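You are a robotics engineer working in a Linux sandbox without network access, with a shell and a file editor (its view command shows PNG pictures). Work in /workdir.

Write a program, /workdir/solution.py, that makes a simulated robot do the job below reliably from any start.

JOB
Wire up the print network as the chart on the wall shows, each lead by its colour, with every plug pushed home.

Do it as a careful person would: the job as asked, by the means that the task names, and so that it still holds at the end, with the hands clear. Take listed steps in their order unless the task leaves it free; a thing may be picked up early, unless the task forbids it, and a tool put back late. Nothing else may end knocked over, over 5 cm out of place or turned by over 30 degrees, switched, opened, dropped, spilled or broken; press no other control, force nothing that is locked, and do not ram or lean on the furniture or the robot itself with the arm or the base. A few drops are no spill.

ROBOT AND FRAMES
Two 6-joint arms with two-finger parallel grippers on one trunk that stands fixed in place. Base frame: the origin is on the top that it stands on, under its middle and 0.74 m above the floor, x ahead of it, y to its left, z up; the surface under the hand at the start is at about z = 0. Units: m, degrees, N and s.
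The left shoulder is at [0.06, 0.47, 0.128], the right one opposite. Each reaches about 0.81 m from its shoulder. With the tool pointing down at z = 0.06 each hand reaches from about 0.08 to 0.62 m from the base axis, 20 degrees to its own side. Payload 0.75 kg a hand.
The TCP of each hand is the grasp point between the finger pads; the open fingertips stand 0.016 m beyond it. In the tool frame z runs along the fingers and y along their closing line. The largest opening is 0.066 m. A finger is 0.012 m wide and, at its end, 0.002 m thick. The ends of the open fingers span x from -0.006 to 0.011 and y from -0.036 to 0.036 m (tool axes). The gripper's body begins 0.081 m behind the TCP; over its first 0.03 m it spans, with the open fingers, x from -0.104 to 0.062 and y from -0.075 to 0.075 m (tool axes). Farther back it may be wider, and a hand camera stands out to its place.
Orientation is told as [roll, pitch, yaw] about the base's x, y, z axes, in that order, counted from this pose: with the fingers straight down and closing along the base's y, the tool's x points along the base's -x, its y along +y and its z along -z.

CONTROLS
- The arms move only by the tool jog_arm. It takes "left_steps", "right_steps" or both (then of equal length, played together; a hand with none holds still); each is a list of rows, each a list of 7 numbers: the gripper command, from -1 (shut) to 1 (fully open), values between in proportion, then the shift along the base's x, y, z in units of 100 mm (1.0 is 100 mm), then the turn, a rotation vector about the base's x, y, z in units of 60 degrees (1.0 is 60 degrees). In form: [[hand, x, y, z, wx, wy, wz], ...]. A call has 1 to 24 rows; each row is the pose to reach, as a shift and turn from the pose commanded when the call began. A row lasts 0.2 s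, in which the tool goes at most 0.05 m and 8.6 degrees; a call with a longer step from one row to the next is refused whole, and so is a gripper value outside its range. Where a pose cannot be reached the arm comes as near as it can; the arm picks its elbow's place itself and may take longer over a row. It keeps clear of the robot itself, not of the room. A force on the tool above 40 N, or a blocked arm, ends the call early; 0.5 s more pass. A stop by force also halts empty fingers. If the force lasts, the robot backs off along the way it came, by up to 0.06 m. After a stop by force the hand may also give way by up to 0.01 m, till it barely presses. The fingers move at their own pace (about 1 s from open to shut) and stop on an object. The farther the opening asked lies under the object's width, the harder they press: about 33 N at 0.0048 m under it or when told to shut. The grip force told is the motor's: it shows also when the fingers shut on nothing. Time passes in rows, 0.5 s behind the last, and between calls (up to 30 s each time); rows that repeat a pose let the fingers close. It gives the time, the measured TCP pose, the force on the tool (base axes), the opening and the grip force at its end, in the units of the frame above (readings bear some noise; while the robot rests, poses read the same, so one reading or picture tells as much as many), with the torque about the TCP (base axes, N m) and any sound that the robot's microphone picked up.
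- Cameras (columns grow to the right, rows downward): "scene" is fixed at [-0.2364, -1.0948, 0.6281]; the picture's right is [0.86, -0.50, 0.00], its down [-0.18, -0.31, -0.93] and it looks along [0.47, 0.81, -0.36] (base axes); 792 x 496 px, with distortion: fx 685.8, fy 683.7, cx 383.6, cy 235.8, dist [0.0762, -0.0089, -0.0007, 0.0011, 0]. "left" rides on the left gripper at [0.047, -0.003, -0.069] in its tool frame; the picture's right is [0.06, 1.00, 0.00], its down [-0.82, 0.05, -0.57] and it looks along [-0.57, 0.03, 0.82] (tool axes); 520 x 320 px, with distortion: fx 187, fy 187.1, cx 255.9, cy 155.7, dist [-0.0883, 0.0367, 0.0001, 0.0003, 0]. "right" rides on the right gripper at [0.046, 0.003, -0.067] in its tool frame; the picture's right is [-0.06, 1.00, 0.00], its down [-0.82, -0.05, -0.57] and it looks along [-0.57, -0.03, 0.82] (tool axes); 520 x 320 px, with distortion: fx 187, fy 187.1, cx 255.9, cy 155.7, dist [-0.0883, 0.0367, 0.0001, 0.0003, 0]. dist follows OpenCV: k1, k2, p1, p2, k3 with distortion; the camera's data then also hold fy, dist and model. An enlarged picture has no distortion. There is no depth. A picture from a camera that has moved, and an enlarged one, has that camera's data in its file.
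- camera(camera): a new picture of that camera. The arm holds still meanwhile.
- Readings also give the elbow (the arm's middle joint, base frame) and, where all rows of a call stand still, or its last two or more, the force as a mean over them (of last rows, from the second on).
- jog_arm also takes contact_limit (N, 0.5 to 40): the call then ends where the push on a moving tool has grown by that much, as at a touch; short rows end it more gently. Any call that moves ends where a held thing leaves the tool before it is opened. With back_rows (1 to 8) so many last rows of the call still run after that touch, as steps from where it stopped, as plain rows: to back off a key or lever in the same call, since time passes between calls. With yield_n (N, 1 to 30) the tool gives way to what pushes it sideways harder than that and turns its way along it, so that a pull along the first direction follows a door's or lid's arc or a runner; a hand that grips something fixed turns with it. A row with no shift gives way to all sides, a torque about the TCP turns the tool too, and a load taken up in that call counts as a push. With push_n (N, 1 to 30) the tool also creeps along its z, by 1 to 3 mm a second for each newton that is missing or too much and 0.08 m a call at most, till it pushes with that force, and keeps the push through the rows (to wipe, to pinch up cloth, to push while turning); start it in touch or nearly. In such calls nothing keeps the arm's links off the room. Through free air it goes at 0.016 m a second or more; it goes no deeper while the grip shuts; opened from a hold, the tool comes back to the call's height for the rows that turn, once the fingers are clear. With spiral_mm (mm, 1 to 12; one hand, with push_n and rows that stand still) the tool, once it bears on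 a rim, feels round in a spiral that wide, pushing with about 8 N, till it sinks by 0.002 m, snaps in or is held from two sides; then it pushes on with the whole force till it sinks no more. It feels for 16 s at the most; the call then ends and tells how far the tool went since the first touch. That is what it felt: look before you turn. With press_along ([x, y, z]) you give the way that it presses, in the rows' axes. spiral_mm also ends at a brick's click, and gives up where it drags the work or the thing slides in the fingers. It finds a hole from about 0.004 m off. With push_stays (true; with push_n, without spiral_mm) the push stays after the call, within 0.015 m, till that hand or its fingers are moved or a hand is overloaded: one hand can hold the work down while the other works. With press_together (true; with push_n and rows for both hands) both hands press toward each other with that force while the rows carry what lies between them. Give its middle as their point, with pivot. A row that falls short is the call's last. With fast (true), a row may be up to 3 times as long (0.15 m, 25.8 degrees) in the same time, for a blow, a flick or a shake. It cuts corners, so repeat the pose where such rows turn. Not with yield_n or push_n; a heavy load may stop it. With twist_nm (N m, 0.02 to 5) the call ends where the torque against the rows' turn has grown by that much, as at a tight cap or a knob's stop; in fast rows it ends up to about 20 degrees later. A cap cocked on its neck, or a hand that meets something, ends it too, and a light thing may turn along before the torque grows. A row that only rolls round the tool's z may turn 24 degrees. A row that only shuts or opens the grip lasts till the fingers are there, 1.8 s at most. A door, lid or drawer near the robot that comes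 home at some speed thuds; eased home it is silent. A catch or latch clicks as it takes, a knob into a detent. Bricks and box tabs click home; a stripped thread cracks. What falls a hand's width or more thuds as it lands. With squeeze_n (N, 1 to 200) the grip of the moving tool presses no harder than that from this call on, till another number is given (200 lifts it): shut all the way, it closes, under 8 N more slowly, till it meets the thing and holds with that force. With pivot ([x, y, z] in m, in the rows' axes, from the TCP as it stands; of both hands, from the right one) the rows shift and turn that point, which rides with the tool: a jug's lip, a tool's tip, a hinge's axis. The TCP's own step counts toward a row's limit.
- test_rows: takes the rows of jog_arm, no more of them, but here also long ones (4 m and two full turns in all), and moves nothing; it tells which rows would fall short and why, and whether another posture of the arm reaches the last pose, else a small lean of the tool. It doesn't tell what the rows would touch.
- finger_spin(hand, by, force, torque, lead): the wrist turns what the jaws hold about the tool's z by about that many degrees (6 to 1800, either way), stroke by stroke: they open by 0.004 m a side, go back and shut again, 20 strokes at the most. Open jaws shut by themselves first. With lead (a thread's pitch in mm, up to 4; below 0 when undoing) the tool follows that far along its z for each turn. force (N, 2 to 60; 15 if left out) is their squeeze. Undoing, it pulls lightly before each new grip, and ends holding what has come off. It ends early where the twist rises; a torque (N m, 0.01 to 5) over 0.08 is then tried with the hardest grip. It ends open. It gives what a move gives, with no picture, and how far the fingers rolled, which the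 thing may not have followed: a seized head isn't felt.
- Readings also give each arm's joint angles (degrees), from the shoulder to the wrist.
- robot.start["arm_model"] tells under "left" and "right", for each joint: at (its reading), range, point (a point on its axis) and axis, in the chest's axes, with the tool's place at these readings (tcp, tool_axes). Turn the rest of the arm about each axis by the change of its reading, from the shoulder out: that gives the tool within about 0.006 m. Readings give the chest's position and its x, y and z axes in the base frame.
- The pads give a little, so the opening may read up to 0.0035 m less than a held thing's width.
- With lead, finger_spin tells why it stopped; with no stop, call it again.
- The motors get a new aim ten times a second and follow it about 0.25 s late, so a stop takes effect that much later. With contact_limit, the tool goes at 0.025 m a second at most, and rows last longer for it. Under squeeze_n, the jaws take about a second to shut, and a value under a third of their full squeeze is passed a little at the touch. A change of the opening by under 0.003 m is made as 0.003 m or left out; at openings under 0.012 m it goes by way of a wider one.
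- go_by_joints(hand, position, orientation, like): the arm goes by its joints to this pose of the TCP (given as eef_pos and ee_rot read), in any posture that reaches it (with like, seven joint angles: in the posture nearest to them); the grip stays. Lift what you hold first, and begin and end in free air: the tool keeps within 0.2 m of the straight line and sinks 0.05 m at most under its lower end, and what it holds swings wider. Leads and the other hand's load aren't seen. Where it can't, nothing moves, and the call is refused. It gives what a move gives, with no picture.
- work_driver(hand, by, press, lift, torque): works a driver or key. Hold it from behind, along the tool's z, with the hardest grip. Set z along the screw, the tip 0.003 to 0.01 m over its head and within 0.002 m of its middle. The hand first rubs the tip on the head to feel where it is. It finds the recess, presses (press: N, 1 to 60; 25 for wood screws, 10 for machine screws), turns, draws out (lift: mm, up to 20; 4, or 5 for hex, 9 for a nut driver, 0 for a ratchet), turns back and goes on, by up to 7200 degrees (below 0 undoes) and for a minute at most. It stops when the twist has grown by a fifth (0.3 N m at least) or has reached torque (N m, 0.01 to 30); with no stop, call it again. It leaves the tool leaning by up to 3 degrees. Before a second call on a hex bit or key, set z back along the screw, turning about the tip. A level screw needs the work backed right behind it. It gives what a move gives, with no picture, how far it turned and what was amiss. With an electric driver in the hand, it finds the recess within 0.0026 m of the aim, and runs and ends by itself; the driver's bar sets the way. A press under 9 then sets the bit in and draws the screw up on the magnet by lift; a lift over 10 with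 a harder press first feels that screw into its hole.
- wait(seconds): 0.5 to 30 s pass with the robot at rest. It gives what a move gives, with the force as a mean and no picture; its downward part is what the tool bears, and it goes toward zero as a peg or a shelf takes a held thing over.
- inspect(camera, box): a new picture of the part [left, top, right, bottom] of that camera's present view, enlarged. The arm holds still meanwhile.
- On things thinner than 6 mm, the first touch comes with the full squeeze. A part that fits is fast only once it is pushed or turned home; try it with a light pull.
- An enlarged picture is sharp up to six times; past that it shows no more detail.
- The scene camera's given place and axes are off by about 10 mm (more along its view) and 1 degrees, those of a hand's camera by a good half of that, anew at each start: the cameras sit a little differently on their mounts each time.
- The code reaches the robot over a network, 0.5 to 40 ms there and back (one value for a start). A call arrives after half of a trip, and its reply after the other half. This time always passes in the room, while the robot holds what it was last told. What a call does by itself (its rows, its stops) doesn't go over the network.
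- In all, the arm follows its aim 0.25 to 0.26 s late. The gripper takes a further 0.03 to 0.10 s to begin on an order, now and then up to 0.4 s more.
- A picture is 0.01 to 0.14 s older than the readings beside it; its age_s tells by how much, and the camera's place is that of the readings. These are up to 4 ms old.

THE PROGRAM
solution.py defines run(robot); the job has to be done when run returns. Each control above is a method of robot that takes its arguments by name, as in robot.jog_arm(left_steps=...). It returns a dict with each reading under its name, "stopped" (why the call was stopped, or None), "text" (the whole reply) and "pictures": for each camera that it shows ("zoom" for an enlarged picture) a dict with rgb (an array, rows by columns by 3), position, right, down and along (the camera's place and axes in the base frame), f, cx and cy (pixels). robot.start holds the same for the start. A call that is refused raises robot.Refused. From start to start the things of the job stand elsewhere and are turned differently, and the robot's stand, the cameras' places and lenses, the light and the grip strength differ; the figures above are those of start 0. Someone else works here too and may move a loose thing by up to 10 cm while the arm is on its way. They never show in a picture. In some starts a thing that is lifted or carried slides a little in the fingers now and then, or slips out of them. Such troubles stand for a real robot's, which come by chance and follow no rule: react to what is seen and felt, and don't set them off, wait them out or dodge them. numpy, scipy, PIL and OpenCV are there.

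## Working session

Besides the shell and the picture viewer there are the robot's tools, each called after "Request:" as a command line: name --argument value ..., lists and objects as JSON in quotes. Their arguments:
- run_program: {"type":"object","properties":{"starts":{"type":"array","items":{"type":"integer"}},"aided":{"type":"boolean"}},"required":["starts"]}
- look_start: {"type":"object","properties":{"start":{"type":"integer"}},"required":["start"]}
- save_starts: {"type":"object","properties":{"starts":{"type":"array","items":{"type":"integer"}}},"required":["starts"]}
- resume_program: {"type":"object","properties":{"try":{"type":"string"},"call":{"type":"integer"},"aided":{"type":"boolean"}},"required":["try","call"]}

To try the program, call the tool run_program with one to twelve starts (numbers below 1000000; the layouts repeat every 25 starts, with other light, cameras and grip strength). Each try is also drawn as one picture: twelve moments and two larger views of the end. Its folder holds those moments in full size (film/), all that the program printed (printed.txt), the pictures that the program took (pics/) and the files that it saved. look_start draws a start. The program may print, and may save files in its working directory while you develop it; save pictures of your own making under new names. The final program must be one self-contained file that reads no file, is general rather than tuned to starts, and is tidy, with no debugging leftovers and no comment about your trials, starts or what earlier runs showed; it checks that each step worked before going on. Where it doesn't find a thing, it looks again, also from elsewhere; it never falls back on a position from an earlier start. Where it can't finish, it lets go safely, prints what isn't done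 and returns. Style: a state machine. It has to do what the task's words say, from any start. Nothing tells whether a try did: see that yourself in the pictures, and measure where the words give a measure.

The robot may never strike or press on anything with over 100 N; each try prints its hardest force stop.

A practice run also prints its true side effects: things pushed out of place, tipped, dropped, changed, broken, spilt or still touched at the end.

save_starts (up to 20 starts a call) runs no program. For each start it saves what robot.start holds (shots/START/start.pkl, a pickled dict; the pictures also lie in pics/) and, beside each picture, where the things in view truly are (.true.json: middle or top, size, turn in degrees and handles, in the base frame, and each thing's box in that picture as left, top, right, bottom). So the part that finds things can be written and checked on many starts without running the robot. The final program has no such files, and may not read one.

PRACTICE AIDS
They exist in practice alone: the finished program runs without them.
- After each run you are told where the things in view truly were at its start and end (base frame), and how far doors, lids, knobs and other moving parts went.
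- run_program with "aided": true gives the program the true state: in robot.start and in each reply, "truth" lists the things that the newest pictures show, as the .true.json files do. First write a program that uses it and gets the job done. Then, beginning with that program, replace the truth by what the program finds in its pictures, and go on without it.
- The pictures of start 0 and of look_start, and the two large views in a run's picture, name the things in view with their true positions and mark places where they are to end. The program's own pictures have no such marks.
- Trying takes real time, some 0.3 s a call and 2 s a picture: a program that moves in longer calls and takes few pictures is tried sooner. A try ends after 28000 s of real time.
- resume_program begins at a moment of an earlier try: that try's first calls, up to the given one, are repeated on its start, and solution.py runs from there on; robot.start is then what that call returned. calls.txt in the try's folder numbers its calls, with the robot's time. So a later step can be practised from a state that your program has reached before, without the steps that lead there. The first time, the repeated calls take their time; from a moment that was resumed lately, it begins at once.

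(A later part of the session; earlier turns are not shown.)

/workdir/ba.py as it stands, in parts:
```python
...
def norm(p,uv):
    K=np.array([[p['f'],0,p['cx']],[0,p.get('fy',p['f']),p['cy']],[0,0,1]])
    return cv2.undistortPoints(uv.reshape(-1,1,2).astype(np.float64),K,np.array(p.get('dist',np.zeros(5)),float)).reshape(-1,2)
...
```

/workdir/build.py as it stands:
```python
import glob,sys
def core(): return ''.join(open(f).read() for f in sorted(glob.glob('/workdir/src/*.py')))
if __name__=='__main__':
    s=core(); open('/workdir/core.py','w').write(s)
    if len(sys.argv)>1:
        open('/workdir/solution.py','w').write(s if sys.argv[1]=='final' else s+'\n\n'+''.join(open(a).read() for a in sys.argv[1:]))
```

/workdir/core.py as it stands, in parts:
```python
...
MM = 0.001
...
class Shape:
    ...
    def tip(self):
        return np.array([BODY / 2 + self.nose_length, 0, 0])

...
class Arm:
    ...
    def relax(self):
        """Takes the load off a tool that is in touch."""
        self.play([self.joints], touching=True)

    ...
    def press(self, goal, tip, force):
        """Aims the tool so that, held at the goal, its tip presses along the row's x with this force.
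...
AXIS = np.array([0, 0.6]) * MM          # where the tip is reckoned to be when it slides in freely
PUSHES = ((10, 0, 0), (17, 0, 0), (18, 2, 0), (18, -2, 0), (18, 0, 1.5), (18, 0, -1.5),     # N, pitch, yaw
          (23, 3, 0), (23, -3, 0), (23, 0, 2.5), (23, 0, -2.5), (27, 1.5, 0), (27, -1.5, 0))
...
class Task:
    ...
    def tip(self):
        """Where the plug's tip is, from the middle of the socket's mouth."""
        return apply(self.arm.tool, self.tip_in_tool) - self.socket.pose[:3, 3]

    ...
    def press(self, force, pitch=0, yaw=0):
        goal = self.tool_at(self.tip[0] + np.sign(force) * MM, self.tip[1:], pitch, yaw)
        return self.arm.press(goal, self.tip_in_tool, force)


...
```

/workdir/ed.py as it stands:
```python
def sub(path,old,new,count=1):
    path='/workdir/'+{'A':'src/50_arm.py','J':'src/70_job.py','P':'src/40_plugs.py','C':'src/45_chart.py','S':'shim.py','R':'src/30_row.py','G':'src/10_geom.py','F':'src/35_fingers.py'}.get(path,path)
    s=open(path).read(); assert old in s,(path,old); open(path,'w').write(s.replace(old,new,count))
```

```bash
cd /workdir && cat > /tmp/e4.py <<'EOF'
from ed import sub
sub('J','''        entered = (sank or task.tip[0] > 3 * MM) and np.linalg.norm(task.tip[1:]) < 6 * MM
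''','''        entered = (sank or task.tip[0] > min(3 * MM, MM + task.off_axis)) and task.off_axis < 6 * MM
''')
sub('J','''            askew = count > 3 and np.linalg.norm(task.tip[1:] - AXIS) > 2 * MM
            if task.snapped or slid.any() or askew or not task.gripped or task.press(*push):
                break
        arm.relax()
''','''            askew = count > 3 and task.off_axis > 2 * MM
            if task.snapped or slid.any() or askew or not task.gripped or task.press(*push):
                break
        if task.snapped and task.gripped:
            task.press(*PUSHES[0])      # leaves it square in its socket
        arm.relax()
''')
sub('J','''    def tool_at(self, depth''','''    @property
    def off_axis(self):
        return np.linalg.norm(self.tip[1:] - AXIS)

    def tool_at(self, depth''')
EOF
PYTHONPATH=/workdir python3 /tmp/e4.py; python3 build.py shim.py; echo '{}' > cfg.json; cat > st.py <<'EOF'
# st.py RUN...: statistics of the checks
import glob,re,sys,numpy as np
for p in sys.argv[1:]:
    v=np.array([[float(x) for x in m] for d in glob.glob(f'runs/{p}_*') for m in re.findall(r'INSOCKET .* yaw (\S+) out (\S+) score (\S+)',open(d+'/log.txt').read())]); v=v[v[:,2]>0.3]
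    print(p,len(v),'yaw rms %.2f >2: %d'%(np.sqrt(np.mean(v[:,0]**2)),(abs(v[:,0])>2).sum()),'out %.2f sd %.2f max %s'%(v[:,1].mean(),v[:,1].std(),np.sort(v[:,1])[-4:]),'scores',np.sort(v[:,2])[:4])
EOF
python3 st.py 051 059 060
```

```text
051 168 yaw rms 0.81 >2: 4 out 0.49 sd 0.47 max [1.5 1.7 1.7 1.8] scores [0.55 0.56 0.58 0.58]
059 171 yaw rms 0.78 >2: 3 out 0.44 sd 0.57 max [1.5 1.6 1.9 2.2] scores [0.31 0.52 0.55 0.56]
060 230 yaw rms 1.17 >2: 8 out 0.56 sd 0.51 max [1.8 2.6 2.7 2.9] scores [0.54 0.56 0.56 0.56]
```

Request:
run_program --starts '[87,96,90,91,72,73,79,80]'

```text
start 87: the program ran to its end; ended at 660 s after 415 calls; force stops 0; side effects: none; picture: runs/062_start87/film.png
truly, at the start (base frame, m): black usb lead middle [0.252, 0.425, 0.003]; black usb plug middle [0.369, 0.44, 0.006], turned -96.0 degrees; black usb plug middle [0.363, 0.386, 0.006], turned -96.0 degrees; blue network lead middle [0.249, 0.312, 0.003]; blue network plug middle [0.369, 0.322, 0.007], turned -98.0 degrees; blue network plug middle [0.361, 0.268, 0.007], turned -98.0 degrees; yellow network lead middle [0.192, 0.182, 0.003]; yellow network plug middle [0.311, 0.175, 0.007], turned -105.0 degrees; yellow network plug middle [0.301, 0.143, 0.007], turned -96.0 degrees; green network lead middle [0.257, 0.093, 0.003]; green network plug middle [0.371, 0.062, 0.007], turned -121.0 degrees; green network plug middle [0.348, 0.013, 0.007], turned -118.0 degrees; grey usb lead middle [0.259, -0.072, 0.004]; grey usb plug middle [0.382, -0.052, 0.006], turned -92.0 degrees; grey usb plug middle [0.366, -0.098, 0.006], turned -89.0 degrees; red power lead middle [0.222, -0.137, 0.004]
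truly, at the end (base frame, m): black usb lead middle [0.287, 0.398, 0.025]; black usb plug middle [0.399, 0.434, 0.046], turned -90.0 degrees; black usb plug middle [0.399, 0.361, 0.046], turned -90.0 degrees; blue network lead middle [0.297, 0.198, 0.028]; blue network plug middle [0.402, 0.301, 0.046], turned -90.0 degrees; blue network plug middle [0.401, 0.097, 0.046], turned -90.0 degrees; yellow network lead middle [0.287, 0.189, 0.023]; yellow network plug middle [0.402, 0.226, 0.046], turned -90.0 degrees; yellow network plug middle [0.402, 0.151, 0.046], turned -90.0 degrees; green network lead middle [0.287, 0.005, 0.024]; green network plug middle [0.402, 0.043, 0.046], turned -90.0 degrees; green network plug middle [0.401, -0.03, 0.046], turned -90.0 degrees; grey usb lead middle [0.29, -0.134, 0.02]; grey usb plug middle [0.399, -0.076, 0.046], turned -90.0 degrees; grey usb plug middle [0.398, -0.194, 0.046], turned -90.0 degrees; red power lead middle [0.296, -0.219, 0.026]
take_cord (PRINT SERVER DC IN): the fingers don't hold the cord alone

start 96: the program ran to its end; ended at 732 s after 470 calls; force stops 0; side effects: none; picture: runs/062_start96/film.png
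truly, at the start (base frame, m): black usb lead middle [0.298, 0.326, 0.003]; black usb plug middle [0.39, 0.4, 0.006], turned -65.0 degrees; black usb plug middle [0.413, 0.351, 0.006], turned -65.0 degrees; blue network lead middle [0.208, 0.24, 0.003]; blue network plug middle [0.322, 0.277, 0.007], turned -85.0 degrees; blue network plug middle [0.326, 0.223, 0.007], turned -85.0 degrees; yellow network lead middle [0.313, 0.11, 0.003]; yellow network plug middle [0.417, 0.17, 0.007], turned -73.0 degrees; yellow network plug middle [0.433, 0.118, 0.007], turned -73.0 degrees; green network lead middle [0.253, -0.024, 0.004]; green network plug middle [0.348, 0.049, 0.007], turned -65.0 degrees; green network plug middle [0.37, 0.002, 0.008], turned -65.0 degrees; grey usb lead middle [0.26, -0.033, 0.004]; grey usb plug middle [0.374, -0.067, 0.006], turned -119.0 degrees; grey usb plug middle [0.345, -0.114, 0.006], turned -119.0 degrees; red power lead middle [0.321, -0.228, 0.003]
truly, at the end (base frame, m): black usb lead middle [0.337, 0.397, 0.024]; black usb plug middle [0.449, 0.434, 0.046], turned -90.0 degrees; black usb plug middle [0.449, 0.361, 0.046], turned -90.0 degrees; blue network lead middle [0.348, 0.2, 0.025]; blue network plug middle [0.451, 0.301, 0.046], turned -90.0 degrees; blue network plug middle [0.451, 0.097, 0.046], turned -90.0 degrees; yellow network lead middle [0.339, 0.198, 0.022]; yellow network plug middle [0.451, 0.226, 0.046], turned -90.0 degrees; yellow network plug middle [0.451, 0.151, 0.046], turned -90.0 degrees; green network lead middle [0.337, 0.006, 0.023]; green network plug middle [0.451, 0.043, 0.046], turned -90.0 degrees; green network plug middle [0.451, -0.03, 0.046], turned -90.0 degrees; grey usb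 lead middle [0.339, -0.134, 0.024]; grey usb plug middle [0.449, -0.076, 0.046], turned -89.0 degrees; grey usb plug middle [0.449, -0.193, 0.046], turned -91.0 degrees; red power lead middle [0.346, -0.217, 0.025]
take_cord (POWER DC A): no place to take the cord
take_cord (POWER DC A): no place to take the cord
take_cord (POWER DC A): no place to take the cord

start 90: the program ran to its end; ended at 689 s after 448 calls; force stops 0; side effects: none; picture: runs/062_start90/film.png
truly, at the start (base frame, m): black usb lead middle [0.28, 0.286, 0.003]; black usb plug middle [0.365, 0.368, 0.006], turned -59.0 degrees; black usb plug middle [0.392, 0.321, 0.006], turned -59.0 degrees; blue network lead middle [0.198, 0.24, 0.004]; blue network plug middle [0.317, 0.257, 0.007], turned -94.0 degrees; blue network plug middle [0.312, 0.203, 0.007], turned -95.0 degrees; yellow network lead middle [0.188, 0.09, 0.003]; yellow network plug middle [0.303, 0.127, 0.007], turned -81.0 degrees; yellow network plug middle [0.306, 0.077, 0.007], turned -85.0 degrees; green network lead middle [0.191, 0.008, 0.003]; green network plug middle [0.308, -0.001, 0.007], turned -106.0 degrees; green network plug middle [0.298, -0.052, 0.007], turned -108.0 degrees; grey usb lead middle [0.245, -0.117, 0.003]; grey usb plug middle [0.363, -0.105, 0.006], turned -98.0 degrees; grey usb plug middle [0.356, -0.159, 0.006], turned -98.0 degrees; red power lead middle [0.23, -0.316, 0.003]
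truly, at the end (base frame, m): black usb lead middle [0.287, 0.348, 0.024]; black usb plug middle [0.399, 0.384, 0.046], turned -90.0 degrees; black usb plug middle [0.399, 0.311, 0.046], turned -90.0 degrees; blue network lead middle [0.297, 0.15, 0.027]; blue network plug middle [0.401, 0.251, 0.046], turned -89.0 degrees; blue network plug middle [0.401, 0.047, 0.046], turned -90.0 degrees; yellow network lead middle [0.288, 0.131, 0.022]; yellow network plug middle [0.401, 0.176, 0.047], turned -90.0 degrees; yellow network plug middle [0.401, 0.101, 0.046], turned -90.0 degrees; green network lead middle [0.287, -0.042, 0.024]; green network plug middle [0.401, -0.007, 0.046], turned -90.0 degrees; green network plug middle [0.402, -0.08, 0.046], turned -90.0 degrees; grey usb lead middle [0.289, -0.183, 0.024]; grey usb plug middle [0.399, -0.126, 0.046], turned -90.0 degrees; grey usb plug middle [0.399, -0.243, 0.046], turned -91.0 degrees; red power lead middle [0.296, -0.271, 0.027]

start 91: the program ran to its end; ended at 681 s after 430 calls; force stops 0; side effects: none; picture: runs/062_start91/film.png
truly, at the start (base frame, m): black usb lead middle [0.27, 0.281, 0.003]; black usb plug middle [0.389, 0.306, 0.006], turned -91.0 degrees; black usb plug middle [0.379, 0.251, 0.006], turned -87.0 degrees; blue network lead middle [0.19, 0.246, 0.004]; blue network plug middle [0.311, 0.289, 0.007], turned -83.0 degrees; blue network plug middle [0.299, 0.228, 0.007], turned -74.0 degrees; yellow network lead middle [0.186, 0.152, 0.003]; yellow network plug middle [0.302, 0.181, 0.007], turned -89.0 degrees; yellow network plug middle [0.304, 0.127, 0.007], turned -89.0 degrees; green network lead middle [0.187, 0.055, 0.003]; green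 network plug middle [0.3, 0.094, 0.007], turned -84.0 degrees; green network plug middle [0.306, 0.04, 0.007], turned -84.0 degrees; grey usb lead middle [0.261, -0.05, 0.003]; grey usb plug middle [0.377, -0.031, 0.006], turned -94.0 degrees; grey usb plug middle [0.373, -0.085, 0.006], turned -94.0 degrees; red power lead middle [0.199, -0.24, 0.003]
truly, at the end (base frame, m): black usb lead middle [0.288, 0.397, 0.024]; black usb plug middle [0.399, 0.434, 0.046], turned -90.0 degrees; black usb plug middle [0.399, 0.361, 0.046], turned -90.0 degrees; blue network lead middle [0.298, 0.201, 0.027]; blue network plug middle [0.401, 0.301, 0.046], turned -90.0 degrees; blue network plug middle [0.401, 0.097, 0.046], turned -90.0 degrees; yellow network lead middle [0.289, 0.178, 0.021]; yellow network plug middle [0.401, 0.226, 0.046], turned -90.0 degrees; yellow network plug middle [0.401, 0.151, 0.046], turned -90.0 degrees; green network lead middle [0.287, 0.005, 0.023]; green network plug middle [0.401, 0.043, 0.045], turned -90.0 degrees; green network plug middle [0.401, -0.03, 0.046], turned -90.0 degrees; grey usb lead middle [0.289, -0.135, 0.025]; grey usb plug middle [0.399, -0.076, 0.047], turned -90.0 degrees; grey usb plug middle [0.399, -0.194, 0.046], turned -90.0 degrees; red power lead middle [0.297, -0.221, 0.023]
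approach (COMPUTER LAN): the plug is not where it was
approach (MODEM OUT): the plug is not where it was

start 72: the program ran to its end; ended at 609 s after 399 calls; force stops 0; side effects: none; picture: runs/062_start72/film.png
truly, at the start (base frame, m): black usb lead middle [0.288, 0.446, 0.003]; black usb plug middle [0.401, 0.414, 0.006], turned -119.0 degrees; black usb plug middle [0.375, 0.367, 0.006], turned -119.0 degrees; blue network lead middle [0.318, 0.246, 0.003]; blue network plug middle [0.438, 0.254, 0.007], turned -100.0 degrees; blue network plug middle [0.429, 0.2, 0.007], turned -100.0 degrees; yellow network lead middle [0.311, 0.048, 0.003]; yellow network plug middle [0.41, 0.117, 0.007], turned -68.0 degrees; yellow network plug middle [0.43, 0.067, 0.007], turned -69.0 degrees; green network lead middle [0.26, 0.009, 0.003]; green network plug middle [0.378, 0.009, 0.008], turned -103.0 degrees; green network plug middle [0.369, -0.041, 0.007], turned -102.0 degrees; grey usb lead middle [0.237, -0.156, 0.004]; grey usb plug middle [0.341, -0.097, 0.006], turned -76.0 degrees; grey usb plug middle [0.354, -0.152, 0.006], turned -72.0 degrees; red power lead middle [0.311, -0.191, 0.003]
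truly, at the end (base frame, m): black usb lead middle [0.337, 0.348, 0.026]; black usb plug middle [0.449, 0.384, 0.047], turned -90.0 degrees; black usb plug middle [0.449, 0.311, 0.047], turned -90.0 degrees; blue network lead middle [0.349, 0.15, 0.024]; blue network plug middle [0.451, 0.251, 0.046], turned -90.0 degrees; blue network plug middle [0.451, 0.047, 0.046], turned -90.0 degrees; yellow network lead middle [0.349, 0.112, 0.017]; yellow network plug middle [0.451, 0.176, 0.046], turned -90.0 degrees; yellow network plug middle [0.451, 0.101, 0.045], turned -90.0 degrees; green network lead middle [0.356, 0.001, 0.026]; green network plug middle [0.451, -0.007, 0.046], turned -90.0 degrees; green network plug middle [0.451, -0.08, 0.046], turned -91.0 degrees; grey usb lead middle [0.339, -0.186, 0.025]; grey usb plug middle [0.449, -0.126, 0.046], turned -90.0 degrees; grey usb plug middle [0.449, -0.244, 0.046], turned -90.0 degrees; red power lead middle [0.347, -0.27, 0.024]

start 73: the program ran to its end; ended at 594 s after 392 calls; force stops 0; side effects: none; picture: runs/062_start73/film.png
truly, at the start (base frame, m): black usb lead middle [0.262, 0.36, 0.003]; black usb plug middle [0.372, 0.405, 0.006], turned -81.0 degrees; black usb plug middle [0.38, 0.351, 0.006], turned -81.0 degrees; blue network lead middle [0.283, 0.168, 0.003]; blue network plug middle [0.378, 0.241, 0.007], turned -65.0 degrees; blue network plug middle [0.4, 0.192, 0.007], turned -65.0 degrees; yellow network lead middle [0.26, 0.058, 0.003]; yellow network plug middle [0.368, 0.124, 0.007], turned -63.0 degrees; yellow network plug middle [0.372, 0.072, 0.007], turned -67.0 degrees; green network lead middle [0.289, -0.035, 0.003]; green network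 plug middle [0.4, 0.002, 0.007], turned -83.0 degrees; green network plug middle [0.409, -0.05, 0.007], turned -86.0 degrees; grey usb lead middle [0.248, -0.11, 0.003]; grey usb plug middle [0.364, -0.088, 0.006], turned -92.0 degrees; grey usb plug middle [0.362, -0.142, 0.006], turned -92.0 degrees; red power lead middle [0.297, -0.272, 0.005]
truly, at the end (base frame, m): black usb lead middle [0.337, 0.346, 0.025]; black usb plug middle [0.449, 0.384, 0.046], turned -90.0 degrees; black usb plug middle [0.449, 0.311, 0.046], turned -90.0 degrees; blue network lead middle [0.348, 0.15, 0.027]; blue network plug middle [0.452, 0.251, 0.046], turned -90.0 degrees; blue network plug middle [0.452, 0.047, 0.046], turned -90.0 degrees; yellow network lead middle [0.339, 0.128, 0.021]; yellow network plug middle [0.451, 0.176, 0.046], turned -90.0 degrees; yellow network plug middle [0.451, 0.101, 0.046], turned -90.0 degrees; green network lead middle [0.337, -0.045, 0.024]; green network plug middle [0.451, -0.007, 0.046], turned -90.0 degrees; green network plug middle [0.451, -0.08, 0.046], turned -90.0 degrees; grey usb lead middle [0.339, -0.187, 0.024]; grey usb plug middle [0.449, -0.127, 0.046], turned -89.0 degrees; grey usb plug middle [0.45, -0.244, 0.046], turned -90.0 degrees; red power lead middle [0.347, -0.269, 0.024]

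start 79: the program ran to its end; ended at 677 s after 437 calls; force stops 0; side effects: none; picture: runs/062_start79/film.png
truly, at the start (base frame, m): black usb lead middle [0.318, 0.29, 0.004]; black usb plug middle [0.435, 0.317, 0.006], turned -91.0 degrees; black usb plug middle [0.43, 0.263, 0.006], turned -90.0 degrees; blue network lead middle [0.21, 0.258, 0.003]; blue network plug middle [0.321, 0.224, 0.008], turned -126.0 degrees; blue network plug middle [0.305, 0.182, 0.007], turned -115.0 degrees; yellow network lead middle [0.31, 0.083, 0.003]; yellow network plug middle [0.423, 0.125, 0.007], turned -83.0 degrees; yellow network plug middle [0.429, 0.071, 0.007], turned -83.0 degrees; green network lead middle [0.304, -0.042, 0.003]; green network plug middle [0.415, 0.004, 0.007], turned -81.0 degrees; green network plug middle [0.424, -0.049, 0.007], turned -81.0 degrees; grey usb lead middle [0.212, -0.111, 0.003]; grey usb plug middle [0.326, -0.081, 0.006], turned -89.0 degrees; grey usb plug middle [0.327, -0.135, 0.006], turned -89.0 degrees; red power lead middle [0.27, -0.277, 0.003]
truly, at the end (base frame, m): black usb lead middle [0.352, 0.308, 0.024]; black usb plug middle [0.449, 0.384, 0.046], turned -90.0 degrees; black usb plug middle [0.449, 0.311, 0.046], turned -90.0 degrees; blue network lead middle [0.356, 0.169, 0.025]; blue network plug middle [0.451, 0.251, 0.046], turned -90.0 degrees; blue network plug middle [0.451, 0.048, 0.046], turned -91.0 degrees; yellow network lead middle [0.337, 0.144, 0.022]; yellow network plug middle [0.451, 0.176, 0.045], turned -89.0 degrees; yellow network plug middle [0.451, 0.101, 0.046], turned -90.0 degrees; green network lead middle [0.337, -0.044, 0.024]; green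 network plug middle [0.451, -0.007, 0.046], turned -90.0 degrees; green network plug middle [0.451, -0.08, 0.046], turned -90.0 degrees; grey usb lead middle [0.339, -0.186, 0.024]; grey usb plug middle [0.45, -0.126, 0.046], turned -90.0 degrees; grey usb plug middle [0.45, -0.244, 0.046], turned -90.0 degrees; red power lead middle [0.347, -0.268, 0.023]
approach (COMPUTER LAN): the plug is not where it was

start 80: the program ran to its end; ended at 624 s after 398 calls; force stops 0; side effects: none; picture: runs/062_start80/film.png
truly, at the start (base frame, m): black usb lead middle [0.274, 0.397, 0.003]; black usb plug middle [0.391, 0.41, 0.006], turned -97.0 degrees; black usb plug middle [0.385, 0.357, 0.006], turned -97.0 degrees; blue network lead middle [0.222, 0.199, 0.003]; blue network plug middle [0.337, 0.232, 0.007], turned -87.0 degrees; blue network plug middle [0.34, 0.179, 0.007], turned -87.0 degrees; yellow network lead middle [0.319, 0.225, 0.004]; yellow network plug middle [0.437, 0.243, 0.007], turned -94.0 degrees; yellow network plug middle [0.433, 0.189, 0.007], turned -94.0 degrees; green network lead middle [0.316, 0.137, 0.003]; green network plug middle [0.438, 0.139, 0.007], turned -107.0 degrees; green network plug middle [0.422, 0.087, 0.007], turned -107.0 degrees; grey usb lead middle [0.297, -0.138, 0.003]; grey usb plug middle [0.413, -0.118, 0.006], turned -94.0 degrees; grey usb plug middle [0.41, -0.172, 0.006], turned -94.0 degrees; red power lead middle [0.244, -0.311, 0.003]
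truly, at the end (base frame, m): black usb lead middle [0.337, 0.346, 0.025]; black usb plug middle [0.449, 0.384, 0.046], turned -90.0 degrees; black usb plug middle [0.449, 0.311, 0.046], turned -90.0 degrees; blue network lead middle [0.349, 0.149, 0.023]; blue network plug middle [0.451, 0.251, 0.046], turned -90.0 degrees; blue network plug middle [0.451, 0.047, 0.046], turned -90.0 degrees; yellow network lead middle [0.338, 0.133, 0.022]; yellow network plug middle [0.451, 0.176, 0.046], turned -90.0 degrees; yellow network plug middle [0.451, 0.101, 0.045], turned -90.0 degrees; green network lead middle [0.392, -0.103, 0.022]; green network plug middle [0.451, -0.007, 0.046], turned -90.0 degrees; green network plug middle [0.451, -0.08, 0.046], turned -90.0 degrees; grey usb lead middle [0.339, -0.184, 0.024]; grey usb plug middle [0.45, -0.126, 0.046], turned -90.0 degrees; grey usb plug middle [0.45, -0.244, 0.046], turned -90.0 degrees; red power lead middle [0.346, -0.268, 0.026]
```

```bash
cd /workdir && cp -r src src_062 && python3 st.py 062 && python3 sm.py 062 | cut -c1-200
```

```text
062 112 yaw rms 0.47 >2: 1 out 0.44 sd 0.39 max [1.2 1.3 1.4 1.5] scores [0.6  0.61 0.63 0.63]
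### 062_start72 ['END 609.4 399 seated 14 checked 14']
  SEARCH #323
#347 blue GATEWAY LAN 1 left 30 INDIRECT-CORD (-46,150,7;-1) 0.86
  check 14 
### 062_start73 ['END 594.0 392 seated 14 checked 14']
  SEARCH #36
  check 14 LABEL PRINTER DC IN:0°/-1.6/0.90
### 062_start79 ['END 677.2 437 seated 14 checked 14']
#112 blue COMPUTER LAN left 20 (-140,207,7;-38) 0.96 !!approach: the plug is not where it was
#122 blue COMPUTER LAN left 25 INDIRECT-CORD (-101,253,8;-14) 1.00 RU0/26/0.82
#386 yellow GATEWAY WAN left 30 INDIRECT-CORD (-40,26,7;-6) 0.96
  check 14 
### 062_start80 ['END 624.0 398 seated 14 checked 14']
#133 green GATEWAY LAN 2 left 40 (-30,91,7;-18) 0.97 h(3.2,-9.7,0.9|1.00) at(-1.4,-0.2,2.1) E:sank(6.3,-0.4,0.4) push8->(11.5,-0.1,0.5)
  check 14 
### 062_start87 ['END 660.2 415 seated 14 checked 14']
#332 grey LABEL PRINTER USB right 10 INDIRECT-CORD (-37,-206,6;53) 0.74
#365 red PRINT SERVER DC IN right 30 INDIRECT-CORD (-53,-252,7;18) 0.87 !!take_cord: the fingers don't hold the cord alone
  check 14 
### 062_start90 ['END 688.5 448 seated 14 checked 14']
#255 grey PRINT SERVER USB right 30 (-54,-153,6;-7) 0.61 h(2.3,-11.5,-6.4|0.67) at(-1.1,-0.3,1.1) E:sank(2.1,0.9,4.7) push4->(4.,0.8,4.9) WITHDRAW#280 h(2.1,-12.7,1.|0.78) at(-2.7,-0.7,1.7) E:none(2.5
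#350 orange LABEL PRINTER DC IN right 30 INDIRECT-CORD (-57,-387,7;13) 0.97
  check 14 
### 062_start91 ['END 681.4 430 seated 14 checked 14']
#81 blue COMPUTER LAN left 25 (-117,201,7;-16) 0.93 !!approach: the plug is not where it was
#210 grey LABEL PRINTER USB right 30 INDIRECT-CORD (-43,-182,6;-4) 0.66
#298 green GATEWAY LAN 2 right 30 (-113,-6,7;38) 0.98 RU12/26/0.00 h(3.2,-11.3,0.6|0.96) at(-1.3,-2.1,1.3) E:none(6.5,0.6,0.4) push9->(12.4,0.7,0.8)
#387 yellow MODEM OUT left 30 (-109,89,7;-6) 0.97 !!approach: the plug is not where it was
  check 14 
### 062_start96 ['END 731.8 470 seated 14 checked 14']
#247 red POWER DC A right 30 INDIRECT-CORD (-38,-315,7;-8) 0.99 !!take_cord: no place to take the cord
#279 blue GATEWAY LAN 1 left 25 (-114,100,7;-45) 0.99 RU-44/3/0.00 h(3.8,-11.6,0.8|0.87) at(-3.,0.3,1.1) E:none(-0.7,-6.8,-2.6) WITHDRAW#302 h(3.9,-11.7,0.1|0.86) at(-0.6,1.5,2.3) E:snap(11.6,-0.9,-0.
#319 yellow GATEWAY WAN left 30 INDIRECT-CORD (-36,26,7;-6) 0.96
#352 red POWER DC A right 30 INDIRECT-CORD (-38,-314,7;-23) 1.00 !!take_cord: no place to take the cord
#359 red POWER DC A right 40 INDIRECT-CORD (-38,-314,7;-23) 0.99 !!take_cord: no place to take the cord
#365 red POWER DC A right 25 INDIRECT-CORD (-38,-314,7;-23) 0.99
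#401 red POWER DC A right 30 INDIRECT-CORD (-89,-332,7;-37) 0.84
  check 14 
```

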